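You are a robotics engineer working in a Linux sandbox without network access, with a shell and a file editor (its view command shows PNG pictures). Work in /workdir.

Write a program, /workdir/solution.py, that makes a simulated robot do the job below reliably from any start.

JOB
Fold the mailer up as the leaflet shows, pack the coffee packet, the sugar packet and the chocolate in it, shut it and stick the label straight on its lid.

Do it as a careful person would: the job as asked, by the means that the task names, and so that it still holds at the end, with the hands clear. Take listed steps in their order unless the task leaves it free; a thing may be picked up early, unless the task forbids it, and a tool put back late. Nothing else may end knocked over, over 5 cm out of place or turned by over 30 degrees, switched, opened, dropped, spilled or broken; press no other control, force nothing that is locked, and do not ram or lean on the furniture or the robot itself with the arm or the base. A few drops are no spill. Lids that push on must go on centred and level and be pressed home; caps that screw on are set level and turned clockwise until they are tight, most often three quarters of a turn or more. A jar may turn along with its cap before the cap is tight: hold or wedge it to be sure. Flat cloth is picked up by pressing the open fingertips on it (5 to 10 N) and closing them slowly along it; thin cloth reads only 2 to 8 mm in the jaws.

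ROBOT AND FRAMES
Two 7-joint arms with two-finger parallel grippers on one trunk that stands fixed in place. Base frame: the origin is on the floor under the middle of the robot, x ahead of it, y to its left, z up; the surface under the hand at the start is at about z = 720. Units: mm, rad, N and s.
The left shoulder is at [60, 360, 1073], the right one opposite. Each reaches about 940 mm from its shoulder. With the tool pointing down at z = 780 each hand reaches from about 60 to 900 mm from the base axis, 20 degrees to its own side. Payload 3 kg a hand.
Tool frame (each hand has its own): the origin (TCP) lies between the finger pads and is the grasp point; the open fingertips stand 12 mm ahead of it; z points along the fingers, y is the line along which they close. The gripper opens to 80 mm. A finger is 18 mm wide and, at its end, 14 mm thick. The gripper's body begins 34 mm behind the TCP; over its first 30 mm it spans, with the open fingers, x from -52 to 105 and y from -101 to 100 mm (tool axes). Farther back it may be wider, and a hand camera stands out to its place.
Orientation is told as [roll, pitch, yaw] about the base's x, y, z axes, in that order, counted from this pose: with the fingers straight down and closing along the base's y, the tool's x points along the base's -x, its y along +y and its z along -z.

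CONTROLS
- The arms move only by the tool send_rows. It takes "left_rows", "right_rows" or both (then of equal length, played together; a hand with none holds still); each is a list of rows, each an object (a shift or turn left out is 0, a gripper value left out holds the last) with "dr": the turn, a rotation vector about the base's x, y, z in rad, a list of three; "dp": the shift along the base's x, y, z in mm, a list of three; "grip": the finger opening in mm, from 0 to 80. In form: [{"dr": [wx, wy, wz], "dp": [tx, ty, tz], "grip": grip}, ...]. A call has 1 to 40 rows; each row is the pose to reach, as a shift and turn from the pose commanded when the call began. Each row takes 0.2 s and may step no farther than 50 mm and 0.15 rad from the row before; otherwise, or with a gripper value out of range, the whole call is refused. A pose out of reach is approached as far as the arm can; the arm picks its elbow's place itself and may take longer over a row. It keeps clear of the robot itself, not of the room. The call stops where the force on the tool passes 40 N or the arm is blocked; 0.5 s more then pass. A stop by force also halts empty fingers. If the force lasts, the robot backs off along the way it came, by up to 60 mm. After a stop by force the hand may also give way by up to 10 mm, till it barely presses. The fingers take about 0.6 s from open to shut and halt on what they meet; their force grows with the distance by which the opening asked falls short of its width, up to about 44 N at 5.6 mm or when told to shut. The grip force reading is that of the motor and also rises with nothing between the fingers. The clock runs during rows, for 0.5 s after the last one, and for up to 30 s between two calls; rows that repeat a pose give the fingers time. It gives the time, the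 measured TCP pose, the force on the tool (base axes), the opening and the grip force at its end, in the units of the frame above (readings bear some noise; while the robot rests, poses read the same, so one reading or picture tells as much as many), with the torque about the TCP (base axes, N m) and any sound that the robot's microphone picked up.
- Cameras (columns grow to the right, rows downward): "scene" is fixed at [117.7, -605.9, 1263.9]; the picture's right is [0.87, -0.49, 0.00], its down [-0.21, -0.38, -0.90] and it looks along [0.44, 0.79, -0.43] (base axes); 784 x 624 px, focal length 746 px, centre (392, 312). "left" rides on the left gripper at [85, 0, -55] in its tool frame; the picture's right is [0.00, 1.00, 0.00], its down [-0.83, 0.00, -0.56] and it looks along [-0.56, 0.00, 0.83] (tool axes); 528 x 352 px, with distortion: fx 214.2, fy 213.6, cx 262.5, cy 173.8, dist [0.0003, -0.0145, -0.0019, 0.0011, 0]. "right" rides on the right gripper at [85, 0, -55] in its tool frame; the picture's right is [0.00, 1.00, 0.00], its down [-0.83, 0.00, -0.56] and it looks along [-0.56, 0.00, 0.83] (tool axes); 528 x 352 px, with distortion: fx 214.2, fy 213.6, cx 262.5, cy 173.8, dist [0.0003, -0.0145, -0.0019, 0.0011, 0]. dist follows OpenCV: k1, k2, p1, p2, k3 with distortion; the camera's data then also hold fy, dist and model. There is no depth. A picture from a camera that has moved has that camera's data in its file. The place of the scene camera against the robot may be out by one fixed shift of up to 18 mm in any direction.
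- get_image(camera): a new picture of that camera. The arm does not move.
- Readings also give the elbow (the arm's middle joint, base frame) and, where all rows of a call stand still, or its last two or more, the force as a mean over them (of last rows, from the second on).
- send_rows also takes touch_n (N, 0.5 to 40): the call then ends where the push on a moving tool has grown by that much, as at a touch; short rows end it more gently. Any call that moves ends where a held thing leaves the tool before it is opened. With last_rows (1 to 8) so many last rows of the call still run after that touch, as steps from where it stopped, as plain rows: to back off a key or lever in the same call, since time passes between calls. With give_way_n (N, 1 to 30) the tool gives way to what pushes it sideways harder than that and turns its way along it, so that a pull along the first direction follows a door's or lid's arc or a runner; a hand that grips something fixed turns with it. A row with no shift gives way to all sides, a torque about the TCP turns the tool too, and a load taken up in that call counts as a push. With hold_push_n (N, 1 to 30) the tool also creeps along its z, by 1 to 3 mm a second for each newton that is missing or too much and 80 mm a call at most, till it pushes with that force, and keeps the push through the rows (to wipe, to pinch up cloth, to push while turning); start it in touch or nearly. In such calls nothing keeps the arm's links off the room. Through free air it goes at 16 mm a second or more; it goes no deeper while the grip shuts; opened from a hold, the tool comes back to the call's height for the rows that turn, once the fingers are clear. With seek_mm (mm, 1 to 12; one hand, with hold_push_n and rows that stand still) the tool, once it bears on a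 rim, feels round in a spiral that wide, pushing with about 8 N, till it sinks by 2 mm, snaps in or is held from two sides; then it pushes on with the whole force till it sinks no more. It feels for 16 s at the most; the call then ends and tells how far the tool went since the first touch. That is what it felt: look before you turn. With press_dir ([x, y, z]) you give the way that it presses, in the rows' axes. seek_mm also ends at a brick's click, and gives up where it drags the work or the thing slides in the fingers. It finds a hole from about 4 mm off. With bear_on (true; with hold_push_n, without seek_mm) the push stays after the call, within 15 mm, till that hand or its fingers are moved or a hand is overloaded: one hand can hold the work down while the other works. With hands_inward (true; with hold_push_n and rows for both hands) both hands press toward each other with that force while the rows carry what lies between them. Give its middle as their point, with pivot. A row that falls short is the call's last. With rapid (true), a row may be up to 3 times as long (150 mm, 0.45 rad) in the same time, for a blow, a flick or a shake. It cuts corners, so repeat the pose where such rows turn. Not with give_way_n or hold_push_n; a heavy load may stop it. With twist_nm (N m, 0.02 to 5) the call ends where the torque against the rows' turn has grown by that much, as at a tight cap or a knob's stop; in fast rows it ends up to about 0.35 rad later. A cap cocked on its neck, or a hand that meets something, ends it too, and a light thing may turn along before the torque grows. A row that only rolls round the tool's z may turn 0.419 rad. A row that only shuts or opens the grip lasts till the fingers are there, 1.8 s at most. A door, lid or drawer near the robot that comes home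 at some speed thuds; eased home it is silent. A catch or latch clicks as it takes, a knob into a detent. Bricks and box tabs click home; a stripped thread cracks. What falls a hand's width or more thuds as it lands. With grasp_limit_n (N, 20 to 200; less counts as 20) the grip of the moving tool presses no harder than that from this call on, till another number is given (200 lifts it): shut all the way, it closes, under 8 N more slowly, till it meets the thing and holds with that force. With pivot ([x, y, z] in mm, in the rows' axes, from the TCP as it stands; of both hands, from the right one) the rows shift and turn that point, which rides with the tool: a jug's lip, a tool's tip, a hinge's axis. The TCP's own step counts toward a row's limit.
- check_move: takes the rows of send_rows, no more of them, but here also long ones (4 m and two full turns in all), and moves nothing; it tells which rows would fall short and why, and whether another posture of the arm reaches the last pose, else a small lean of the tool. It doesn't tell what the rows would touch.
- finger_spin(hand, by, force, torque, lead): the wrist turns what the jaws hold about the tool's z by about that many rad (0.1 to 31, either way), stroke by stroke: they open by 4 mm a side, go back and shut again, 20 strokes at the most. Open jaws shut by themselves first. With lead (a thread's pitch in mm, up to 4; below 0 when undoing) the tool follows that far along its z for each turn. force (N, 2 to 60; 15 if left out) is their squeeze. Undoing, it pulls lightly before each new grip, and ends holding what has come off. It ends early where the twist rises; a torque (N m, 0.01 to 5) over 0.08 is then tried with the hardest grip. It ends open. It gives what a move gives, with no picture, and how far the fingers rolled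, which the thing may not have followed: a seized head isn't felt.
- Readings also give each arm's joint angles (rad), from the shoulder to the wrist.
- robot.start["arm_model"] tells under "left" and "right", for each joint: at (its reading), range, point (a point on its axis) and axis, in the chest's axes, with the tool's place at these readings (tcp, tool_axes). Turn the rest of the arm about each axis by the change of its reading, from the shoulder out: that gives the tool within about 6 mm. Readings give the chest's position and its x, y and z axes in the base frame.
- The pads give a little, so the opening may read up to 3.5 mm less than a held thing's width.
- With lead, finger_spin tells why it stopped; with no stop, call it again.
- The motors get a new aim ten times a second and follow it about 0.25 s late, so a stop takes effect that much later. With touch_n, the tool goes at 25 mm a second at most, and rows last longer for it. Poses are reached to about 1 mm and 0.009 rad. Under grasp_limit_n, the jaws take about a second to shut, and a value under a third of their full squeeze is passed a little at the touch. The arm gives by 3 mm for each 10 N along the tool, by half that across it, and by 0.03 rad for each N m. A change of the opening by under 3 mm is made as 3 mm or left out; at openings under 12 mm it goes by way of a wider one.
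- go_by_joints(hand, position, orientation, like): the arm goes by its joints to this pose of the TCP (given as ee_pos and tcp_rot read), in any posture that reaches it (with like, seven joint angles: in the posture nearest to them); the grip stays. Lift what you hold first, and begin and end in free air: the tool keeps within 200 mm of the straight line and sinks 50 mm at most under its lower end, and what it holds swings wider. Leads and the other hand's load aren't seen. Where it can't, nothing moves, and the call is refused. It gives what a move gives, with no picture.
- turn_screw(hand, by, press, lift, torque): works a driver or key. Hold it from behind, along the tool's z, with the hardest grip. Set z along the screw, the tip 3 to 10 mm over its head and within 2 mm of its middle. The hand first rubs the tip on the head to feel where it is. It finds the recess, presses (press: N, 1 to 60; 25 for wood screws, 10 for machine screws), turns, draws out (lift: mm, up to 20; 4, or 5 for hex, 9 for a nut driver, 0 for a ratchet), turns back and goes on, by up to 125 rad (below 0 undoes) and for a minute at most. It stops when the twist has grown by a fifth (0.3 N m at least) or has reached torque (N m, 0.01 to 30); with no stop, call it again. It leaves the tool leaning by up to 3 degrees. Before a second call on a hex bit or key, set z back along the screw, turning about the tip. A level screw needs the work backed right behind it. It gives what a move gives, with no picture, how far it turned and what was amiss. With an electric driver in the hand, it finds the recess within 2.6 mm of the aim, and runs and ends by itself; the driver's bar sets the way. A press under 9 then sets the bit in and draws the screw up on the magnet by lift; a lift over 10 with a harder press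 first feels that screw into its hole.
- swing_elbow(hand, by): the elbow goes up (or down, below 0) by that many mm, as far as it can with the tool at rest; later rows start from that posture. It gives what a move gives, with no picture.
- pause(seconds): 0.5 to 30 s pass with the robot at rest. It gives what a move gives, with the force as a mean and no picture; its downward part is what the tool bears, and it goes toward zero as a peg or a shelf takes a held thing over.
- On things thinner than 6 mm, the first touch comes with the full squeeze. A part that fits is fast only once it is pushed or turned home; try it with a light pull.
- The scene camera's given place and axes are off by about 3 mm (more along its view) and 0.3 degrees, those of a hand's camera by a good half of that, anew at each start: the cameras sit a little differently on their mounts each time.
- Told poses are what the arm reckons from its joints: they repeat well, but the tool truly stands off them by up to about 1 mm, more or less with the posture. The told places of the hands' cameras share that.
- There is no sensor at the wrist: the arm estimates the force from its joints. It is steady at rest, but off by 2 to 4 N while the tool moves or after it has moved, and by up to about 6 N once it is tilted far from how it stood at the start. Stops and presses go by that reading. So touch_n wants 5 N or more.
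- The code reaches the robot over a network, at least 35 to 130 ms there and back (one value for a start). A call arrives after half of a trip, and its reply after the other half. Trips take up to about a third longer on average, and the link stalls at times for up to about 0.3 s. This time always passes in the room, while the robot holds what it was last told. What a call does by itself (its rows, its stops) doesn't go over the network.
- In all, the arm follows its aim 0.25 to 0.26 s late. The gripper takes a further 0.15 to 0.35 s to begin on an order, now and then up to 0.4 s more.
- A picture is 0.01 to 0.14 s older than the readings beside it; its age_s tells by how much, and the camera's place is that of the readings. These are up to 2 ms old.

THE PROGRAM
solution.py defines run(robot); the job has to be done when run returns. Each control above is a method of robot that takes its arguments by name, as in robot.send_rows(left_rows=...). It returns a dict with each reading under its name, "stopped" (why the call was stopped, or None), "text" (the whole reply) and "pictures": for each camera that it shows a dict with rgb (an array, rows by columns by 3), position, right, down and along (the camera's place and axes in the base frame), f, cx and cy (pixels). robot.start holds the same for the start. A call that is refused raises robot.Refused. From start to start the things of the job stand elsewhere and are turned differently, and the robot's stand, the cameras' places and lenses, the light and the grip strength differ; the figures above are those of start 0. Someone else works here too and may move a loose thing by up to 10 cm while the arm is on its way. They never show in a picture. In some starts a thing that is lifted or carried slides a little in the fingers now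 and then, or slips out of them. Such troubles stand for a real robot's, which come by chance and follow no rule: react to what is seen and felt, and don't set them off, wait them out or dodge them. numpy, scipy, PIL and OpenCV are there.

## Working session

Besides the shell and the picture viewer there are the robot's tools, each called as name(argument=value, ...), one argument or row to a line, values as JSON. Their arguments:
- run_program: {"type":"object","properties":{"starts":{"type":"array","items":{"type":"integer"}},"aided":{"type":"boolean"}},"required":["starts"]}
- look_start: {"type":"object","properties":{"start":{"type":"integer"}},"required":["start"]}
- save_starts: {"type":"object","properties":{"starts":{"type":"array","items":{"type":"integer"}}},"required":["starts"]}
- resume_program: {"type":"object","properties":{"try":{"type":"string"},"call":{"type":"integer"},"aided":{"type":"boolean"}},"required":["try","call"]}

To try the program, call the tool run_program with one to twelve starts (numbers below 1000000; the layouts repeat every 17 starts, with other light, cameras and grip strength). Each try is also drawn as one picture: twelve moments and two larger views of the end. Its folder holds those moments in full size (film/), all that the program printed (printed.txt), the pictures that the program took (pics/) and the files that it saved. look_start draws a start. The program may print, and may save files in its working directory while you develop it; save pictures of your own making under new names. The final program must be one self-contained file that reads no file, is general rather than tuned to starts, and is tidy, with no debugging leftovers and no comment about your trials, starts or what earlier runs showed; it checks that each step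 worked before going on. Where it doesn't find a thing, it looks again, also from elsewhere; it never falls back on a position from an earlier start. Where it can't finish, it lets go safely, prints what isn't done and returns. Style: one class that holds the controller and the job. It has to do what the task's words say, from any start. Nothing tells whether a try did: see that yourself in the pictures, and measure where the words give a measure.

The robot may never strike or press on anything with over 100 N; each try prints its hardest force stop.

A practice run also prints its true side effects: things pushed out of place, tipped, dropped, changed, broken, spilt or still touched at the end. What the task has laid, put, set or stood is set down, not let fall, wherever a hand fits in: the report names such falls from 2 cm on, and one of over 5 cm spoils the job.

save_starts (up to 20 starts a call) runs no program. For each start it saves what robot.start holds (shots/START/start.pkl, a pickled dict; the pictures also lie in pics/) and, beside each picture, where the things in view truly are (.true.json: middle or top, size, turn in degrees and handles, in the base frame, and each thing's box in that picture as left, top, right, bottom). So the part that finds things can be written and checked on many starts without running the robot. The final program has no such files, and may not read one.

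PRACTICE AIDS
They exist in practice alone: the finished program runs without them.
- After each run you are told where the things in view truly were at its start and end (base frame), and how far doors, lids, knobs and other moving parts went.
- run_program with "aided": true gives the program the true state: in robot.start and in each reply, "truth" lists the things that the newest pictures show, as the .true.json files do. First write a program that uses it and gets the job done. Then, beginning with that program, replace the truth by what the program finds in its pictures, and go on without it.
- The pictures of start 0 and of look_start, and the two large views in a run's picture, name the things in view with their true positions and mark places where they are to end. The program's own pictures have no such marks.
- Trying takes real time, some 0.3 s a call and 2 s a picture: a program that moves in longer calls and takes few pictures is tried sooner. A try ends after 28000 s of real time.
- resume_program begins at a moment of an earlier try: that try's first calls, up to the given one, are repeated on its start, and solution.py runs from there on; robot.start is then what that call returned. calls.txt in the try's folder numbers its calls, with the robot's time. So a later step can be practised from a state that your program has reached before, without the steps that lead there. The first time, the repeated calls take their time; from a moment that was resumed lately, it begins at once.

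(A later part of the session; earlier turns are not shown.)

```bash
cd /workdir/fin; sed -n 431,900p d_job.py
```

```text
            raise RuntimeError('the fingers missed the lid')

    def start_back_crease(self):
        """Lift the lid off the left fingers' resting place to upright, so that it stays half raised."""
        self.get_under_wing()
        axes, origin = on_table(self.place)
        corner = (self.aim['left'][0] + self.aim['left'][1] @ (FINGER_CORNER * (1, -1, 1)) - origin) @ axes
        turned, shift = panel_frames(self.shape)['left wing']
        contact = ((corner - shift) @ turned)[:2] * (-1, 1)
        if contact[0] > 140 or not 195 < contact[1] < 248:
            raise RuntimeError('the wing lies badly on the fingers')

        def lifting(back):
            return under_wing(back, contact + np.interp(back, (22, 100), (0, 1)) * np.array([1, 4]))
        self.move('left', *sweep(lifting, 25, 100, 5))
        self.wait(10)
        self.withdraw('left', *sweep(lifting, 100, 32, 5), shifted(lifting(32), 60, 0, 5), shifted(lifting(32), 120, 15, 60))
        self.release('right', upright(0, -10, 130, -90))

    def lid_is_raised(self):
        self.look({'back': (30, 34), 'lid': (2, 8), 'left wing': (6, 12)})
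        return self.shape['back'] > 33

    def raise_back_wall(self):
        """Lift lid and back wall past upright, then crease the wall with the other hand."""
        work = footprint(self.shape, left=[*sweep(under_wing, 33, 137), backed(on_wing(40, 6, 60), 30)], right=[upright(238, 10, 14)])
        self.tow(self.lane(work, np.arange(max(395, self.edge + 90), 496, 10), 445))
        start = under_wing(self.shape['back'] - 10)
        self.approach('left', shifted(start, 120, 15, 60), shifted(start, 70, 10, 20), start)
        bent = {'back': (132, 15), 'lid': (5, 10), 'left wing': (8, 10), 'left back ear': (-5, 10), 'right back ear': (-3, 10)}
        self.press('right', 238, 10, leaning(), force=18)
        self.move('left', *sweep(under_wing, self.shape['back'] - 5, 137, 5))
        self.release('right')
        self.look(bent, hands=['right'])
        if self.shape['back'] < 119:
            raise RuntimeError('the lid has not come over')
        start = behind_back_wall(125)
        self.move('right', shifted(start, 130, 30, 90), shifted(start, 0, 15, 60), start)
        self.move('right', behind_back_wall(161), step=2)
        self.loaded.add('right')
        self.wait(15)
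        self.move('right', start, step=4)
        self.loaded.discard('right')
        self.withdraw('right', shifted(start, 0, 15, 60), shifted(start, 190, 0, 90))
        self.look(bent, hands=['right'])
        self.press('right', 238, 10, leaning(), force=18)
        self.withdraw('left', *sweep(under_wing, 137, 72, 5), shifted(under_wing(72), 120, 15, 60))
        self.release('right')
        self.shape['back'] = 88

    def back_wall_stands(self):
        self.look({**self.near(50, 'back'), **self.near(10, 'lid', 'left wing', 'left back ear', 'right back ear')})
        return self.shape['back'] > 70

    def tip_blank(self):
        """Push the lid over until the blank lies on it and the front wall stands in the air."""
        start = self.shape['back'] - self.shape['base'] + 0.7 * self.shape['lid'] + 15
        self.move('left', shifted(before_lid(start), 20, 0, 55), before_lid(start))
        self.withdraw('left', *sweep(before_lid, start, 18, 4), upright(150, 250, 300, 0, 0))

    def blank_is_tipped(self):
        tipped = self.shape['back'] - 16
        self.shape.update({'left back ear': -2, 'right back ear': -5})
        self.look({'base': (tipped, 25), 'back': (tipped, 25), 'lift': (1, 3), 'lid': (0, 8)})
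        return self.shape['base'] > 45

    def raise_front_wall(self):
        hand = 'right' if self.place[1] > 0 else 'left'
        self.hold(hand, self.ear_room(OTHER[hand]))

    def front_wall_stands(self):
        if self.holder:
            self.look({'back': (72, 25), **self.near(8, 'lid', 'left wing', 'left back ear', 'right back ear')})
        else:
            self.look({**self.near(90, 'base'), **self.near(25, 'back'), 'front': (30, 50), 'lift': (1, 3)})
        return self.holder is not None

    # ------------------------------------------------------------ ears

    def prepare(self, hand, work):
        """Let the other hand hold the mailer where this one has room, and look at it."""
        self.hold(OTHER[hand], work)
        self.look({**self.near(12, 'back'), **self.near(6, 'lid', f'{hand} wing', f'{hand} back ear', f'{hand} front ear')})

    def turn_wing_back(self, hand):
        """Bend a wing out of the way of the work in front of it."""
        self.prepare(hand, self.ear_room(hand))
        back, wing = self.shape['back'], min(0, self.shape[f'{hand} wing'])
        pose = on_wing(back, wing, 80)
        self.approach(hand, shifted(backed(pose, 60), 40, 0, 20), backed(pose, 60), pose)
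        self.grip(hand, 5)
        self.move(hand, *sweep(lambda b: on_wing(b, wing), back, 86, 4), *sweep(lambda w: on_wing(86, w), wing, -100))
        self.wait(8)
        self.move(hand, *sweep(lambda w: on_wing(86, w), -100, -56))
        self.grip(hand, 40)
        clear = backed(on_wing(86, -56, 40), 60)
        self.withdraw(hand, clear, shifted(clear, 80, -60, 30))

    def wing_is_back(self, hand):
        self.look({'back': (80, 20), 'lid': (0, 8), f'{hand} wing': (-40, 50), **self.near(8, f'{hand} back ear')})
        return self.shape[f'{hand} wing'] < -35

    def fold_ears(self, hand):
        """Push the back ear and the front ear well past square, so that they spring back to about square."""
        for name, behind in ((f'{hand} back ear', lambda ear: behind_back_ear(ear, self.shape['back'])),
                             (f'{hand} front ear', behind_front_ear)):
            if self.shape[name] < EAR_ANGLE:
                first = self.shape[name] - 16
                near = backed(behind(first), 65)
                self.approach(hand, shifted(near, 0, 60, 90), near, behind(first))
                self.move(hand, *sweep(behind, first, 145))
                self.wait(10)
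                self.move(hand, *sweep(behind, 145, 68), shifted(behind(68), 40, -10, 90))
        self.withdraw(hand)

    def ears_are_folded(self, hand):
        ears = {f'{hand} back ear': (60, 70), f'{hand} front ear': (60, 70)}
        self.look({'back': (76, 18), 'lid': (0, 6), **ears})
        return min(self.shape[name] for name in ears) > EAR_ANGLE

    # ------------------------------------------------------------ side walls

    def raise_flap(self, hand):
        """Tilt the mailer back so that the flat side flap comes down on the fingers, and crease the flap."""
        holder = OTHER[hand]
        self.prepare(hand, self.flap_room(hand))
        lift = max(-2, self.pose(holder)[0][2] - TABLE - on_front_wall()[0][2])
        self.move(holder, *sweep(lambda tilt: on_front_wall(tilt, lift=lift), 0, 30, 4.5))
        pose = beside_flap(lift)
        self.approach(hand, shifted(pose, 50, 0, 120), shifted(pose, 30, 0, 60), shifted(pose, 24, 0, 3))
        self.move(hand, pose, step=15)
        self.move(holder, *sweep(lambda tilt: on_front_wall(tilt, lift=lift + 1), 30, 0, 4.5))
        self.bear(holder, 15)
        self.move(hand, *sweep(under_flap, 24, 98, 6))
        self.wait(3)
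        self.withdraw(hand, *sweep(under_flap, 98, 35, 6), shifted(under_flap(35), 60, 0, 25), shifted(under_flap(35), 70, 0, 150))

    def flap_is_up(self, hand):
        self.look({f'{hand} outer wall': (36, 40), f'{hand} wall top': (4, 8), f'{hand} inner wall': (2, 6),
                   **self.near(15, 'back'), **self.near(6, 'lid', f'{hand} back ear', f'{hand} front ear')})
        return self.shape[f'{hand} outer wall'] > 28

    def stand_back_wall_up(self, hand):
        first = self.shape['back'] - 12
        self.withdraw(hand, shifted(behind_tuck(first), 200, 0, 50), behind_tuck(first), *sweep(behind_tuck, first, 88, 4),
                      *[behind_tuck(88)] * 2, *sweep(behind_tuck, 88, 72, 6), shifted(behind_tuck(72), 0, 0, 50),
                      shifted(behind_tuck(72), 220, -80, 50))

    def back_wall_is_square(self, hand):
        self.look({'back': (82, 14), 'lid': (0, 6), **self.near(8, f'{hand} outer wall', f'{hand} back ear')})
        return self.shape['back'] > 80

    def straddle_side_wall(self, hand):
        """Roll the flap over the ears and come down astride it; one that has been rolled before is taken from above."""
        first = self.shape[f'{hand} outer wall'] - 11
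        far = shifted(under_flap(first), 70, 0, 150)
        if self.shape[f'{hand} inner wall'] < 14:
            self.approach(hand, far, shifted(under_flap(first), 60, 0, 20), under_flap(first))
            self.move(hand, *sweep(under_flap, first, 88, 6))
            way = [from_side(118, 115, 50, 0, 0), *sweep(over_side_wall, 0, 60, 5)]
        else:
            way = sweep(lambda x: astride_side_wall(x, np.interp(x, (110, 135), (62, 46)), 50, 80), 180, 112, 5)
            self.approach(hand, far, shifted(way[0], 70, 0, 40), way[0])
        self.move(hand, *way, *sweep(lambda pitch: astride_side_wall(110.5, 62, pitch, 54), 52, 90, 5.5),
                  *sweep(lambda z: astride_side_wall(110.5, z, 90, np.interp(z, (36, 62), (42, 54))), 62, 36, 4))

    def pinch_side_wall(self, hand):
        """Shut the jaws on the rolled wall, rocking them where its tabs catch on the base."""
        for _ in range(3):
            self.move(hand, *[astride_side_wall(110, 36, pitch, 28) for pitch in (92, 94, 96)], grasp_limit_n=200)
            self.move(hand, *[astride_side_wall(109.5, 36, 96, 18, 0)] * 5)
            for pitch in (90, 84, 80):
                self.move(hand, *[astride_side_wall(109.5, 36, pitch, max(10, self.width(hand) - 2), 0)] * 2)
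                if self.width(hand) < 11:
                    return
            self.grip(hand, 28)

    def roll_side_wall(self, hand):
        """Roll the flap over the ears, pinch it flat and push it down until its tabs click."""
        if self.shape['back'] < 85:
            self.attempt(self.stand_back_wall_up, self.back_wall_is_square, hand)
        self.straddle_side_wall(hand)
        self.loaded.add(hand)
        clicks = self.clicks
        self.pinch_side_wall(hand)
        for z in (36, 33, 30, 28, 26, 24, 22):
            if self.clicks > clicks or self.support(hand) > 28:
                break
            self.move(hand, *[opened(astride_side_wall(109.3, z, 90, 10), None)] * 2, grasp_limit_n=20)
        eased = opened(astride_side_wall(109.3, 35, 90, 10), None)
        self.move(hand, eased, eased)
        self.release(hand, shifted(eased, 100, 0, 110))

    def side_wall_is_locked(self, hand):
        names = [f'{hand} {part}' for part in ('outer wall', 'wall top', 'inner wall', 'back ear', 'front ear')]
        locked = dict(zip(names, ((90, 4), (75, 4), (105, 4), (90, 2), (90, 2))))
        sprung = dict(zip(names, ((48, 14), (38, 4), (45, 45), (82, 8), (86, 4))))
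        self.look(*[{'back': (86, 8), 'lid': (0, 6), **guess} for guess in (locked, sprung)])
        return self.shape[names[0]] > 80

    def fold_side_walls(self):
        for hand in ('right', 'left'):
            self.attempt(self.raise_flap, self.flap_is_up, hand)
            self.attempt(self.roll_side_wall, self.side_wall_is_locked, hand)
            self.shape[f'{hand} outer wall'] = 90

    def leave_open_box(self):
        """Put the box in front of both arms and let go of it."""
        work = footprint(self.shape)
        self.hold(self.holder, work, self.best_place(work, [(470, y, -90) for y in range(-100, 101, 10)], (470, 0, -90)))
        self.release(self.holder, shifted(on_front_wall(opening=50), 150, 0, 130))
        self.look(self.near(6, 'back', 'lid', 'left wing', 'right wing'))

    # ------------------------------------------------------------ packing

    def pull_clear(self, middle):
        """Drag a packet under the fingertips toward the free table on the left of the box."""
        way = (self.in_base('left', BESIDE_BOX)[0] - middle) * (1, 1, 0)
        left = -on_table(self.place)[0] @ X
        pose = middle + TIP * Z, pointing(-Z - left / 4, left), 16
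        self.travel('left', shifted(self.aim['left'], 0, 0, 50), shifted(pose, 0, 0, 80))
        self.travel('left', shifted(pose, 0, 0, -12), step=4, touch_n=6)
        self.bear('left', 5)
        self.travel('left', opened(shifted(self.aim['left'], *way * min(1, 110 / np.linalg.norm(way))), None), step=10)
        self.loaded.discard('left')
        self.travel('left', shifted(self.aim['left'], 0, 0, 100))

    def pick_up(self, name):
        """Take a packet by its long sides; one that has fallen on its edge is taken by its faces."""
        _, width, height = SIZES[name]

        def gripping(middle, yaw, up=70, opening=80):
            along = turn(wrapped(yaw - 163, 180) * Z + 163 * Z) @ X
            return middle + 8 * along + (TIP - PINCH + up) * Z, pointing(-Z, along), opening
        found = self.home_in('left', name, gripping)
        pose = gripping(*found, 0, width + 12)
        if distances(hand_points(pose), self.place, BOX).min() > 5:
            self.travel('left', *[shifted(pose, 0, 0, 45)] * 3)
            self.travel('left', pose, step=5, touch_n=8)
        if self.aim['left'][0][2] > pose[0][2] + 5:
            self.pull_clear(found[0])
            raise RuntimeError(f'the {name} lies too close to something')
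        self.seize('left', name, height - 5, width + 4, force=20)
        self.carrier = 'left'
        self.travel('left', gripping(*found, 110, None))

    def put_in_box(self, name):
        (_, width, height), (x, lean) = SIZES[name], PACKETS[name]
        self.pick_up(name)
        reach = TIP + height - PINCH  # from the TCP down to the packet's underside
        z = 8 + reach * cos(lean) + width / 2 * sin(abs(lean)) if lean else 43.5
        pose = np.array([x + reach * sin(lean), -4, z]), leaning(lean, 0, -90), None
        self.move('left', (BESIDE_BOX[0], pose[1], None))
        self.look(self.near(6, 'back', 'lid'), hands=['right'])
        self.move('left', shifted(pose, 0, -8, 125 - z), shifted(pose, 0, 0, 50))
        self.move('left', pose, step=5, touch_n=8)
        self.grip('left', self.width('left') + 7)
        self.carrier = None
        self.move('left', opened(shifted(pose, 0, -8, 125 - z), None))

    def is_packed(self, name):
        self.move('left', upright(0, -25, 160, -90))
        picture = self.picture('left')
        self.move('left', shifted(BESIDE_BOX, 0, 0, 30))
        inside = placed(box_points([(-96, 96), (-65, 65), (22, 22)], 3), on_table(self.place))
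        share = sample(likeness(picture, name), project(picture, inside)[None]).mean()
        return share * 192 * 130 > 0.3 * SIZES[name][0] * SIZES[name][1]

    def pack(self, name):
        self.attempt(self.put_in_box, self.is_packed, name, tries=8)

    # ------------------------------------------------------------ shutting

    def fold_wing(self, hand):
        self.steady(OTHER[hand])
        first = self.shape[f'{hand} wing'] - 13
        start = behind_wing(first)
        self.approach(hand, shifted(start, 110, -60, 110), shifted(start, 20, 10, 70), start)
        self.move(hand, *sweep(behind_wing, first, 148))
        self.wait(10)
        self.withdraw(hand, *sweep(behind_wing, 148, 65), shifted(behind_wing(65), 60, -30, 70))

    def wing_is_in(self, hand):
        self.look({f'{hand} wing': (30, 90), 'back': (90, 4), 'lid': (0, 10)})
        return self.shape[f'{hand} wing'] > 78

    def fold_tuck(self):
        self.steady('left')
        lid, first = self.shape['lid'] + self.shape['back'] - 90, max(0, self.shape['tuck'])
        pose = on_tuck(first, lid, 50)
        self.approach('right', shifted(backed(pose, 60), 160, -60, 0), backed(pose, 60), pose)
        self.seize('right', 'tuck flap', 0.8, 7)
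        self.move('right', *sweep(lambda tuck: on_tuck(tuck, np.interp(tuck, (first, 100), (lid, -10))), first, 114, 7))
        self.wait(8)
        self.move('right', *sweep(lambda tuck: on_tuck(tuck, np.interp(tuck, (70, 114), (0, -10))), 114, 70, 7))
        self.grip('right', 40)
        self.move('right', backed(on_tuck(70, 0, 40), 55))
        self.let_go_of_side_wall()

    def tuck_is_bent(self):
        self.look({'tuck': (45, 55), 'back': (90, 4), 'lid': (0, 12)}, hands=['left'])
        return self.shape['tuck'] > 50

    def swing_lid_down(self):
        """Take the lid by the tuck's crease, bend the tuck in and lead it down behind the front wall."""
        lid, tuck = self.shape['lid'] + self.shape['back'] - 90, self.shape['tuck']
        bending = [(0, tuck - 8, 48, -25, 20), (6, 95, 42, -25, 8), (10, 112, 38, -28, 0)]
        pressing = [(0, 68, 23, 46), (4, 70, 10, 80), (10, 88, 0, 80)]
        start = astride_tuck(lid, *blend(bending, 0))
        self.move('right', backed(start, 50))
        self.move('right', start, step=15)
        self.move('right', *[astride_tuck(lid, *blend(bending, k)) for k in range(11)],
                  *sweep(lambda angle: astride_tuck(angle, 112, 38, np.interp(angle, (0, 68), (-28, -45))), lid, 68, 4),
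                  *[on_lid(*blend(pressing, k)) for k in range(11)])

    def close_lid(self):
        if self.shape['lid'] < 45:
            self.swing_lid_down()
        else:
            self.move('right', shifted(on_lid(88), 0, 0, 120), shifted(on_lid(self.shape['lid']), 0, 0, 10))
        self.move('right', on_lid(92), step=1, touch_n=10)
        self.wait(8)
        self.move('right', shifted(on_lid(90), 0, 0, 30), step=10)
        self.withdraw('right', shifted(on_lid(90), 0, 0, 120))

    def lid_is_shut(self):
        self.shape.update({'back': 90, 'tuck': 90, 'left wing': 90, 'right wing': 90})
        self.look({'lid': (90, 4)}, {'lid': (60, 24)})
        return self.shape['lid'] > 81

    def shut(self):
        self.withdraw('left')
        self.look(self.near(8, 'back', 'lid', 'left wing', 'right wing'))
        for hand in HANDS:
            self.attempt(self.fold_wing, self.wing_is_in, hand)
        self.attempt(self.fold_tuck, self.tuck_is_bent)
        self.attempt(self.close_lid, self.lid_is_shut)

    # ------------------------------------------------------------ labelling

    def peel_label(self):
        """Hook up the end of the label that stands out from the feeder, pinch it and peel the label off."""
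        def over(middle, yaw, pose=upright(0, -20, 100)):
            axes = turn((wrapped(yaw + 90, 180) - 90) * Z)
            return middle + axes @ pose[0], axes @ pose[1], pose[2]

        def follow(*points, step):
            self.travel('right', *[over(*found, at_label(*point)) for point in points], step=step)
        found = self.home_in('right', 'label', over)
        follow((-45, 60, 52, 56), step=45)
        self.tidy_arm('right')
        follow((-52, 30, 52, 56), (-52, 8, 52, 56), step=15)
        follow(*[(-52, 8, 52, 30)] * 4, (-44.5, 8, 52, 30), (-42.5, 26, 52, 30), step=4)
        self.grip('right', 0, grasp_limit_n=200)
        follow((-38, 50, 56), (-20, 85, 60), (5, 125, 62), step=5)

    def holds_label(self):
        self.grip('right', 0, grasp_limit_n=200)
        return self.width('right') > 0.05

    def lay_label(self):
        """Set the label's far end on the lid, lower the rest and slide the jaws off it while the other hand holds it down."""
        if not self.holds_label():
            self.attempt(self.peel_label, self.holds_label)
        before = self.place
        self.look({}, hands=['left'])
        if np.all(np.abs(self.place - before) < (10, 10, 3)):
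            self.place = before
        self.move('right', holding_label(52, up=120, pitch=62))
        self.tidy_arm('right')
        self.move('right', holding_label(52, up=50))
        self.move('right', holding_label(52, up=8), step=10)
        lowering = [holding_label(*point) for point in ((52, 98, -2), (40, 97), (28, 96), (16, 96), (9, 95.5))]
        self.move('right', *lowering, step=4)
        pin = np.array([-LABEL_OFFSET, 46, LID + 2 + TIP]), leaning(0, 20, 90), 36
        self.approach('left', shifted(pin, 170, 30, 130), backed(pin, 60), shifted(pin, 0, 0, 10))
        self.move('left', shifted(pin, 0, 0, -4), step=2, touch_n=6)
        self.bear('left', 5)
        loose = opened(shifted(lowering[-1], *-7 * lowering[-1][1][:, 1]), 14)
        self.move('right', *[loose] * 6)
        self.move('right', shifted(loose, 0, -30, 0), step=2)
        self.withdraw('right', opened(holding_label(10, 130, 100, 75), 14))
        self.release('left', shifted(pin, 170, 30, 130))

    def label_on_lid(self):
        """The label's X, Y and skew on the lid, if it lies there."""
        fits = [fit_block(picture, 'label', SIZES['label'], LID) for picture in self.look({})]
        axes, origin = on_table(self.place)
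        found = [(*((middle - origin) @ axes)[:2], wrapped(yaw - self.place[2], 180)) for clarity, middle, yaw in fits if clarity > 0.3]
        found = [place for place in found if abs(place[0]) < 100 and abs(place[1]) < 60]
        return tuple(np.mean(found, 0)) if found else None

    def stick_label(self):
        """Lay the label on the lid and dab it down from its far end to its near end."""
        self.attempt(self.lay_label, self.label_on_lid)
        x, y, skew = self.label_on_lid()
        for along in (45, 15, -15, -45):
            pose = upright(x, y + along, LID + 2 + TIP, -90, 36)
            self.move('right', shifted(pose, 0, 0, 40), shifted(pose, 0, 0, 8))
            self.move('right', shifted(pose, 0, 0, -4), step=2, touch_n=6)
            self.move('right', shifted(pose, 0, 0, 15))
        self.withdraw('right', shifted(pose, 0, 0, 100))
        if abs(skew) > 8 or not self.lid_is_shut():
            raise RuntimeError('the label is askew or the lid has come up')

    # ------------------------------------------------------------ the job

    def raise_back(self):
        self.attempt(self.start_back_crease, self.lid_is_raised)
        self.attempt(self.raise_back_wall, self.back_wall_stands)

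    def raise_front(self):
        self.attempt(self.tip_blank, self.blank_is_tipped)
        self.attempt(self.raise_front_wall, self.front_wall_stands)

    def turn_ears_in(self):
        for hand in (OTHER[self.holder], self.holder):
            self.attempt(self.turn_wing_back, self.wing_is_back, hand)
            self.attempt(self.fold_ears, self.ears_are_folded, hand)

    def steps(self):
        """(what it does, method, arguments) for each step in its order."""
        return [('find the things', self.survey),
                ('raise the back wall', self.raise_back),
                ('raise the front wall', self.raise_front),
                ('turn the ears in', self.turn_ears_in),
                ('fold the side walls', self.fold_side_walls),
                ('set the box down', self.leave_open_box),
                *[(f'pack the {name}', self.pack, name) for name in PACKETS],
                ('shut the lid', self.shut),
                ('stick the label on', self.stick_label)]

    def run(self):
        steps = self.steps()
        for k, (_, method, *arguments) in enumerate(steps):
            try:
                method(*arguments)
            except (RuntimeError, self.robot.Refused) as error:
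                self.let_go()
                print(f'Stopped: {error}. Not done: {", ".join(step[0] for step in steps[k:])}.')
                return
        print('The mailer is folded, packed, shut and labelled.')

    def let_go(self):
        for hand in sorted(HANDS, key=lambda hand: hand == self.holder):
            try:
                self.back_off(hand)
            except (RuntimeError, self.robot.Refused) as error:
                print(f'The {hand} hand could not get clear: {error}.')
```

```bash
cd /workdir/fin; cat z_dev.py; cat mk.py; cat fake.py; cat /workdir/dev/ed.py; cat /workdir/dev/moves.py
```

```text
# ================================================================ development harness
import pickle, base64, traceback
np.set_printoptions(suppress=True, linewidth=220, precision=1)
TN = {n: 'mailer ' + {'front': 'front wall', 'back': 'back wall', 'tuck': 'tuck flap'}.get(n, n.replace('wing', 'lid wing')) for n in PANELS if n != 'base'}
MID = {'front': ((0, -69), (0, -105.2)), 'back': ((0, 69), (0, 105.6)), 'lid': ((0, 142), (0, 209.4)), 'tuck': ((0, 276.6), (0, 309.8))}
for _h, _s in SIDE.items():
    for _n, _p, _c in (('front ear', (105, -106.3), None), ('back ear', (105, 106.3), None), ('wing', (96.7, 207.8), None), ('outer wall', (108.3, 0), (145, 0)), ('wall top', (181.2, 0), (184.8, 0)), ('inner wall', (188.1, 0), (224.1, 0))):
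        MID[_h + ' ' + _n] = ((_s * _p[0], _p[1]), _c and (_s * _c[0], _c[1]))
def fit_truth(T, place, shape):
    from scipy.optimize import least_squares
    seen = {k: T[n]['now'] for k, n in TN.items() if n in T}
    free = [k for k in ['base', 'lift', 'back', 'lid', 'front'] + [h + n for h in HANDS for n in (' outer wall', ' wall top')] if k not in seen]
    if place is None: place = np.array([450., 0, -90])
    if len(seen) < 2: return None, seen, seen, 0
    x0 = np.r_[place, 0, [shape.get(k, 0) for k in free]]
    def res(x):
        F = panel_frames({**seen, **dict(zip(free, x[4:]))}); G = on_table(x[:3]); Rr = turn(x[3] * Y); r = []
        def w(p, f): return placed(placed((*p, 0), f) @ Rr.T, G)
        if 'mailer' in T: r += list(w((0, 0), F['base']) - T['mailer']['centre'] - 0.3 * Z)
        for k in seen:
            t = T[TN[k]]; r += list(w(MID[k][0], F[k]) - t['pivot'] - 0.3 * Z)
            if MID[k][1]: r += list(w(MID[k][1], F[k]) - t['centre'] - 0.3 * Z)
            r += list(60 * (G[0] @ Rr @ F[k][0] @ np.cross(PANELS[k][2], Z) - t['axis']))
        return np.r_[r, (x - x0) * 0.003]
    f = least_squares(res, x0, max_nfev=40); sd = np.sqrt(np.diag(np.linalg.inv(f.jac.T @ f.jac)))
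    known = {**seen, **{k: v for k, v, e in zip(free, f.x[4:], sd[4:]) if e < 2.5}}
    return f.x[:3], known, known, f.x[3]
SKIP = ('send', 'travel', 'move', 'approach', 'grip', 'wait', 'travel_both', 'withdraw', 'release', 'press', 'bear', 'seize'); STRICT = False
def short(n): return ''.join(w[0] for w in n.split()).upper() if ' ' in n else n
class Counting:
    def __init__(s, robot, calls, pics): s.r = robot; s.calls = calls; s.pics = pics; s.Refused = robot.Refused; s.start = robot.start
    def __getattr__(s, k):
        f = getattr(s.r, k)
        def g(**kw):
            out = f(**kw); s.calls += 1; return out
        return g
class Dev(MailerJob):
    KEEP = ('aim', 'loaded', 'place', 'shape', 'edge', 'obstacles', 'arms', 'true_shape', 'mounting', 'holder', 'carrier')
    def __init__(s, robot, saved=None):
        super().__init__(Counting(robot, saved['calls'] if saved else 0, 0)); s.true_shape = {}; s.log = []; s.marks = {}; s.first = 0; s.tag = ''; s.T = {}; s.P = {}
        s.aided = 'truth' in robot.start; s.out = open('dev.txt', 'w')
        if saved:
            s.__dict__.update(saved['state']); s.first = saved['step']
            if isinstance(s.obstacles, list): s.obstacles = dict(zip(['counter', 'feeder', 'board', 'rim of the board', *PACKETS], s.obstacles))
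    def say(s, *a, loud=False):
        print(*a, file=s.out, flush=True)
        if loud: print(*a)
    def shot(s, c):
        r = s.robot.get_image(camera=c); p = r['pictures'][c]
        if c != 'scene': s.P[c] = {**{k: v for k, v in p.items() if k != 'rgb'}, 'call': s.robot.calls, 'png': cv2.imencode('.png', p['rgb'])[1].tobytes()}
        for t in r.get('truth', ()): s.T[t['name']] = t
        return p
    def see(s, tag, *names, cams=('scene',)):
        s.T = {}; s.P = {}
        for c in cams: cv2.imwrite('see_%s_%s.png' % (tag, c), s.shot(c)['rgb'][:, :, ::-1])
        place, seen, _, roll = fit_truth(s.T, s.place, {**s.true_shape, **s.shape}); s.true_shape.update(seen)
        s.say(' see', tag, 'c%d' % s.robot.calls, place, 'roll%.0f' % roll, *['%s=%.0f' % (short(k), seen[k]) for k in names if k in seen], *[np.round(s.state[h + '_contact_force']).astype(int) for h in HANDS], loud=True)
    def picture(s, h): return remounted(prepared(s.shot(h)), s.mounting[h])
    def record(s, kind, **kw):
        s.log.append(dict(kind=kind, tag=s.tag, poses={h: s.pose(h) for h in HANDS}, mounting=s.mounting, pics=s.P, T=s.T, call=s.robot.calls, **kw))
    def match(s, guesses, hands):
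        guess = {k: v for g in guesses for k, v in g.items()}
        s.T = {}; s.P = {}; prior = s.place.copy(), dict(s.shape); name = next(f.name for f in traceback.extract_stack()[-2::-1] if f.name != 'look'); pics = None
        try: pics = super().match(guesses, hands); return pics
        finally:
            place, seen, roll = None, {}, 0
            if s.aided:
                s.shot('scene'); place, seen, _, roll = fit_truth(s.T, s.place, {**s.true_shape, **s.shape}); s.true_shape.update(seen)
            s.record('look', name=name, holder=s.holder, hands=list(s.P), guess=guess, guesses=guesses, place=prior[0], shape=prior[1], got=(s.place.copy(), dict(s.shape)), true_place=place, true_shape=dict(s.true_shape), seen=seen, roll=roll)
            st, w = agreement(pics, s.place, s.shape) if pics else (np.zeros(1), np.zeros(1)); q = np.sum((st > 0.35) * w) / (w.sum() + 20)
            err = s.place - place if place is not None else np.zeros(3); d = {k: s.shape[k] - seen.get(k, s.shape[k]) for k in guess}
            bad = np.any(np.abs(err) > (4, 4.5, 1.5)) or any(abs(v) > 9 for v in d.values()) or q < 0.55
            s.say(' %s c%d' % (name[:14], s.robot.calls), s.place.round().astype(int), 'e%s' % err if s.aided else '', 'q%.2f' % q,
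                  ' '.join('%s=%.0f' % (short(k), s.shape[k]) + ('(%.0f)' % seen[k] if abs(d[k]) > 2.5 else '') for k in guess if guess[k][1] > 10 or abs(d[k]) > 2.5), loud=bad)
    def find(s, name):
        s.T = {}; s.P = {}; m, yaw = super().find(name); s.record('thing', name=name, got=(m, yaw)); t = s.T.get(name)
        err = np.r_[m - t['centre'] - SIZES[name][2] / 2 * Z, wrapped(yaw - t['yaw'], 180)] if t else np.zeros(4)
        s.say(' find', name, m, 'e%s' % err, loud=np.abs(err).max() > 12); return m, yaw
    def label_on_lid(s):
        r = super().label_on_lid(); s.say(' label', r and np.array(r)); return r
    def survey(s):
        super().survey(); s.say(' edge', s.edge, 'end', s.obstacles['counter'][0][1] + 500, 'mount', *s.mounting.values())
    def attempt(s, step, check, *a, **kw):
        def loud_step(*a):
            try: step(*a)
            except RuntimeError as e:
                s.say('  TROUBLE c%d' % s.robot.calls, str(e)[:110], [(f.name, f.lineno) for f in traceback.extract_tb(e.__traceback__) if f.name not in SKIP][1:], loud=True)
                if STRICT: raise KeyError(str(e))
                raise
        def loud_check(*a):
            r = check(*a)
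            if not r:
                s.say('  CHECK c%d' % s.robot.calls, check.__name__, a, loud=True)
                if STRICT: raise KeyError('check')
            return r
        super().attempt(loud_step, loud_check, *a, **kw)
    def send(s, paths, resume=2, **kw):
        if resume < 2: s.say("   RESUME c%d" % s.robot.calls, s.state["stopped"][:70], loud=True)
        for h, path in paths.items():
            prev = s.aim[h][0]; g = s.width(h)
            for p, R, gg in path:
                g = g if gg is None else gg; P = hand_points((p, R, g), 300); z = P[:, 2] - TABLE
                if z[:40].min() < 2 or (z[40:].min() < 2 and np.linalg.norm(p - prev) > 3.3 and not kw and h not in s.loaded and p[2] < prev[2]): raise RuntimeError('GUARD %s %s %.1f' % (h, p, z.min()))
                prev = p
        for h, path in paths.items():
            if abs(lean_and_yaw(path[-1][1], h)[3] - lean_and_yaw(s.aim[h][1], h)[3]) > 200: print('   SPIN', h)
        from scipy.spatial import cKDTree
        n = max(map(len, paths.values())); gap = 99
        for k in range(n):
            q = [opened(paths[h][min(k, len(paths[h]) - 1)] if h in paths else s.aim[h], s.width(h)) for h in HANDS]
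            if np.linalg.norm(q[0][0] - q[1][0]) < 420: gap = min(gap, cKDTree(hand_points(q[0], 12)).query(hand_points(q[1], 12), distance_upper_bound=30)[0].min())
        where = '%s:%d' % next((f.name, f.lineno) for f in traceback.extract_stack()[::-1] if f.name not in SKIP)
        if gap < 12: s.say('   HANDGAP %.0f' % gap, where, loud=gap < 4)
        try: super().send(paths, resume, **kw)
        finally:
            s.log.append(dict(kind='move', where=where, call=s.robot.calls, hands=list(paths), place=None if s.place is None else s.place.copy(), **{k: v for k, v in s.state.items() if k not in ('pictures', 'truth', 'arm_model')}))
            for l in s.state['text'].split('\n'):
                if 'heard' in l: s.say('  ', l[:60], where, loud='click' not in l)
                if 'leant' in l: s.say('   LEANT c%d' % s.robot.calls, l[4:16], l[-5:], where, loud=True)
                if 'out of reach' in l: s.say('   SHORT', l[:5], l[l.find('can:') + 4:][:110], where, loud=True)
    def go(s, last=99):
        try:
            for k, (_, method, *a) in enumerate(s.steps()):
                if s.first <= k <= last:
                    s.marks[k] = dict(step=k, calls=s.robot.calls, state=pickle.loads(pickle.dumps({a: getattr(s, a) for a in s.KEEP})))
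                    s.tag = k; s.say('#%d c%d' % (k, s.robot.calls)); method(*a)
            s.marks[min(last, k) + 1] = dict(step=min(last, k) + 1, calls=s.robot.calls, state={a: getattr(s, a) for a in s.KEEP}); s.say('DONE', loud=True)
        except (RuntimeError, KeyError, s.robot.Refused) as e:
            s.say('FAIL #%s' % s.tag, str(e)[:150], [(f.name, f.lineno) for f in traceback.extract_tb(e.__traceback__) if f.name not in SKIP][1:], loud=True)
            s.T = {}; s.P = {}; [s.shot(c) for c in ('left', 'right', 'scene')]; s.record('fail')
            if not STRICT: s.let_go()
        finally:
            pickle.dump(s.log, open('log.pkl', 'wb')); pickle.dump(s.marks, open('marks.pkl', 'wb'))
#!/usr/bin/env python3
"""mk.py [last=N] [from=RUN:STEP] [x=extra.py]  builds the development solution.py"""
import sys,glob,pickle,base64,ast
o=dict(a.split('=') for a in sys.argv[1:])
src=''.join(open(f).read() for f in sorted(glob.glob('/workdir/fin/[a-y]_*.py')))
if 'final' in o:
    src+='\n\ndef run(robot):\n    MailerJob(robot).run()\n'
else:
    src+=open('/workdir/fin/z_dev.py').read(); saved='None'
    if 'from' in o:
        r,k=o['from'].split(':'); r,n=(r.split('s')+['*'])[:2]; d=glob.glob('/workdir/runs/%03d_start%s'%(int(r),n))[0]
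        m=pickle.load(open(glob.glob(d+'/**/marks.pkl',recursive=True)[0],'rb'))[int(k)]
        saved='pickle.loads(base64.b64decode(%r))'%base64.b64encode(pickle.dumps(m)); print('resume',d.split('/')[-1],'call',m['calls'])
    if 'strict' in o: src+='STRICT = True\n'
    if 'x' in o: src+=open(o['x']).read()
    src+='\ndef run(robot):\n    Dev(robot, %s).go(%s)\n'%(saved,o.get('last',99))
ast.parse(src); open('/workdir/solution.py','w').write(src)
# offline dry run with a fake robot: catches plain errors and prints clearance warnings
import sys,pickle,time; sys.path.insert(0,'/workdir/dev'); import cam
exec(open('/workdir/solution.py').read())
EDGE={0:291,1:339,2:342,3:339,4:239,5:339,6:237,7:339,8:340,9:290,10:342,11:310,12:289,13:295,14:275,15:242,16:240}
END={0:-436,10:-489,15:-489,7:-635,4:-639}
class Fake:
    class Refused(Exception): pass
    def __init__(s,n):
        s.n=n; s.start=cam.start(n); s.st=dict(s.start); s.T=cam.truth(n); s.rows=0
    def send_rows(s,left_rows=None,right_rows=None,**kw):
        st=dict(s.st); st['stopped']=None; st['text']=''
        for h,rows in (('left',left_rows),('right',right_rows)):
            if rows:
                assert len(rows)<=40; p=np.zeros(3); r=Rotation.identity()
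                for row in rows:
                    assert np.linalg.norm(row['dp']-p)<=50; q=Rotation.from_rotvec(row['dr']); assert (q*r.inv()).magnitude()<=0.15; p=np.array(row['dp']); r=q
                    if 'grip' in row: assert 0<=row['grip']<=80,row; st[h+'_gripper_width']=row['grip']
                st[h+'_ee_pos']=st[h+'_ee_pos']+p; st[h+'_tcp_rot']=(r*Rotation.from_euler('xyz',st[h+'_tcp_rot'])).as_euler('xyz'); n=len(rows)
        st['time']+=0.2*n+0.6; s.st=st; return st
    def go_by_joints(s,**kw): return s.st
class Dry(Dev):
    def match(s,guesses,hands):
        guess=guesses[0]
        s.shape.update({k:v[0] for k,v in guess.items()}); name=next(f.name for f in traceback.extract_stack()[-2::-1] if f.name!='look')
        for k in guess:
            for key,v in {'lid_is_raised':{'back':46},'back_wall_stands':{'back':88},'flap_is_up':{'outer wall':46},'wing_is_back':{'wing':-52},'ears_are_folded':{'ear':86},'ear_is_folded':{'ear':86},'back_wall_is_square':{'back':86},'side_wall_is_locked':{'outer wall':90},'wing_is_in':{'wing':87},'tuck_is_bent':{'tuck':66},'lid_is_shut':{'lid':91}}.get(name,{}).items():
                if k.endswith(key): s.shape[k]=v
        if name=='raise_back_wall': s.notes.append('bw%s'%s.place.round().astype(int).tolist())
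        if name=='get_under_wing': s.notes.append('rock%s'%s.place.round().astype(int).tolist()); s.shape['back']=28
        if name=='back_wall_stands': s.place=s.place-(18,0,0)
        return [1]
    def find(s,name): t=s.robot.r.T[name]; return np.array(t['centre'])+SIZES[name][2]/2*Z,t['yaw']
    def survey(s):
        T=s.robot.r.T; n=s.robot.r.n; s.edge=EDGE[n]; s.place=np.array([*T['mailer']['centre'][:2],T['mailer']['yaw']])
        things={k:s.find(k) for k in SIZES}; s.obstacles=blocks_in_the_way(things,END.get(n,things['label'][0][1]-190))
        s.travel_both(**{h:[s.outlook(h)] for h in HANDS})
    def bear(s,h,f): s.loaded.add(h)
    def seize(s,h,*a,**k): s.grip(h,3)
    def width(s,h): return max(3,super().width(h))
    def shot(s,c): return s.robot.start['pictures'][c]
    def is_packed(s,n): super().is_packed(n); return True
    def label_on_lid(s): return 19,0,0
    def holds_label(s): s.hl=getattr(s,"hl",0)+1; return s.hl>1
    def hold(s,h,work,*a):
        super().hold(h,work,*a); s.notes.append('%s%s:%.0f'%(h[0],s.place.round().astype(int).tolist(),clearance(work,s.place,s.obstacles)))
    def send(s,paths,resume=2,**kw):
        where='%s:%d'%next((f.name,f.lineno) for f in traceback.extract_stack()[::-1] if f.name not in SKIP)
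        for h,path in paths.items():
            d=min(np.linalg.norm(backed(p,207)[0]-SHOULDERS[h]) for p in path)
            if d<305: s.warn[where+h[0]+' W']=min(round(d),s.warn.get(where+h[0]+' W',999))
            P=np.vstack([hand_points(opened(p,s.width(h) if p[2] is None else p[2]),30) for p in path])-TABLE*Z
            obs={n:o for k,(n,o) in enumerate(s.obstacles.items()) if not (k>=2 and s.tag in (6,7,8)) and not (k==1 and s.tag==10)}
            if obs:
                c=clearance((P,[]),(0,0,0),obs)
                if c<8: s.warn[where+h[0]+' C']=min(round(c),s.warn.get(where+h[0]+' C',999))
        MailerJob.send(s,paths,**kw) if FAST else super().send(paths,**kw)
import os; os.chdir('/tmp'); FAST=len(sys.argv)>2
for n in sys.argv[1:]:
    t=time.time(); D=Dry(Fake(int(n))); D.warn={}; D.notes=[]; D.go(int(os.environ.get('LAST',99))); print(n,'%.0fs'%(time.time()-t),round(D.state['time']),D.robot.calls,*D.notes,'\n   ',D.warn)
def sub(f,a,b,n=1):
    f='/workdir/fin/'+f; s=open(f).read(); assert s.count(a)>=1,(f,a); assert n==0 or s.count(a)==n,(f,a,s.count(a)); open(f,'w').write(s.replace(a,b))
def meth(name,new,f='d_job.py',ind='    '):
    import re,textwrap
    if ind and new.strip() and not new.lstrip('\n').startswith(ind): new=textwrap.indent(new,ind)
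    f='/workdir/fin/'+f; s=open(f).read(); i=s.index('\n'+ind+'def %s('%name)+1
    m=re.search(r'\n\n+(?=%s(def |# ---|@)|[^\s])'%ind if ind else r'\n\n\n(?=\S)',s[i:]); j=i+m.start() if m else len(s)-1
    open(f,'w').write(s[:i]+new.strip('\n')+s[j:] if new.strip() else s[:i]+s[j:].lstrip('\n'))
import pickle,numpy as np,sys,glob
np.set_printoptions(suppress=True,precision=2,linewidth=220)
L=pickle.load(open(glob.glob('/workdir/runs/%03d_*%s/log.pkl'%(int(sys.argv[1].split(':')[0]),(sys.argv[1].split(':')+[''])[1]))[0],'rb'))
a,b=int(sys.argv[2]),int(sys.argv[3]); mode=sys.argv[4] if len(sys.argv)>4 else 'q'
for e in L:
    if e['kind']=='move' and a<=e['call']<=b:
        o=''
        for h in e['hands']:
            if mode=='q': o+=' %s %s q%s'%(h[0],np.array(e[h+'_ee_pos']).round().astype(int),np.array(e[h+'_joint angles']).round(1))
            else: o+=' %s %s F%s w%.0f'%(h[0],np.array(e[h+'_ee_pos']).round().astype(int),np.array(e[h+'_contact_force']).round().astype(int),e[h+'_gripper_width'])
        print(e['call'],e['where'][:12]+e['where'][e['where'].index(':'):],o,(e['stopped'] or '')[:20])
```

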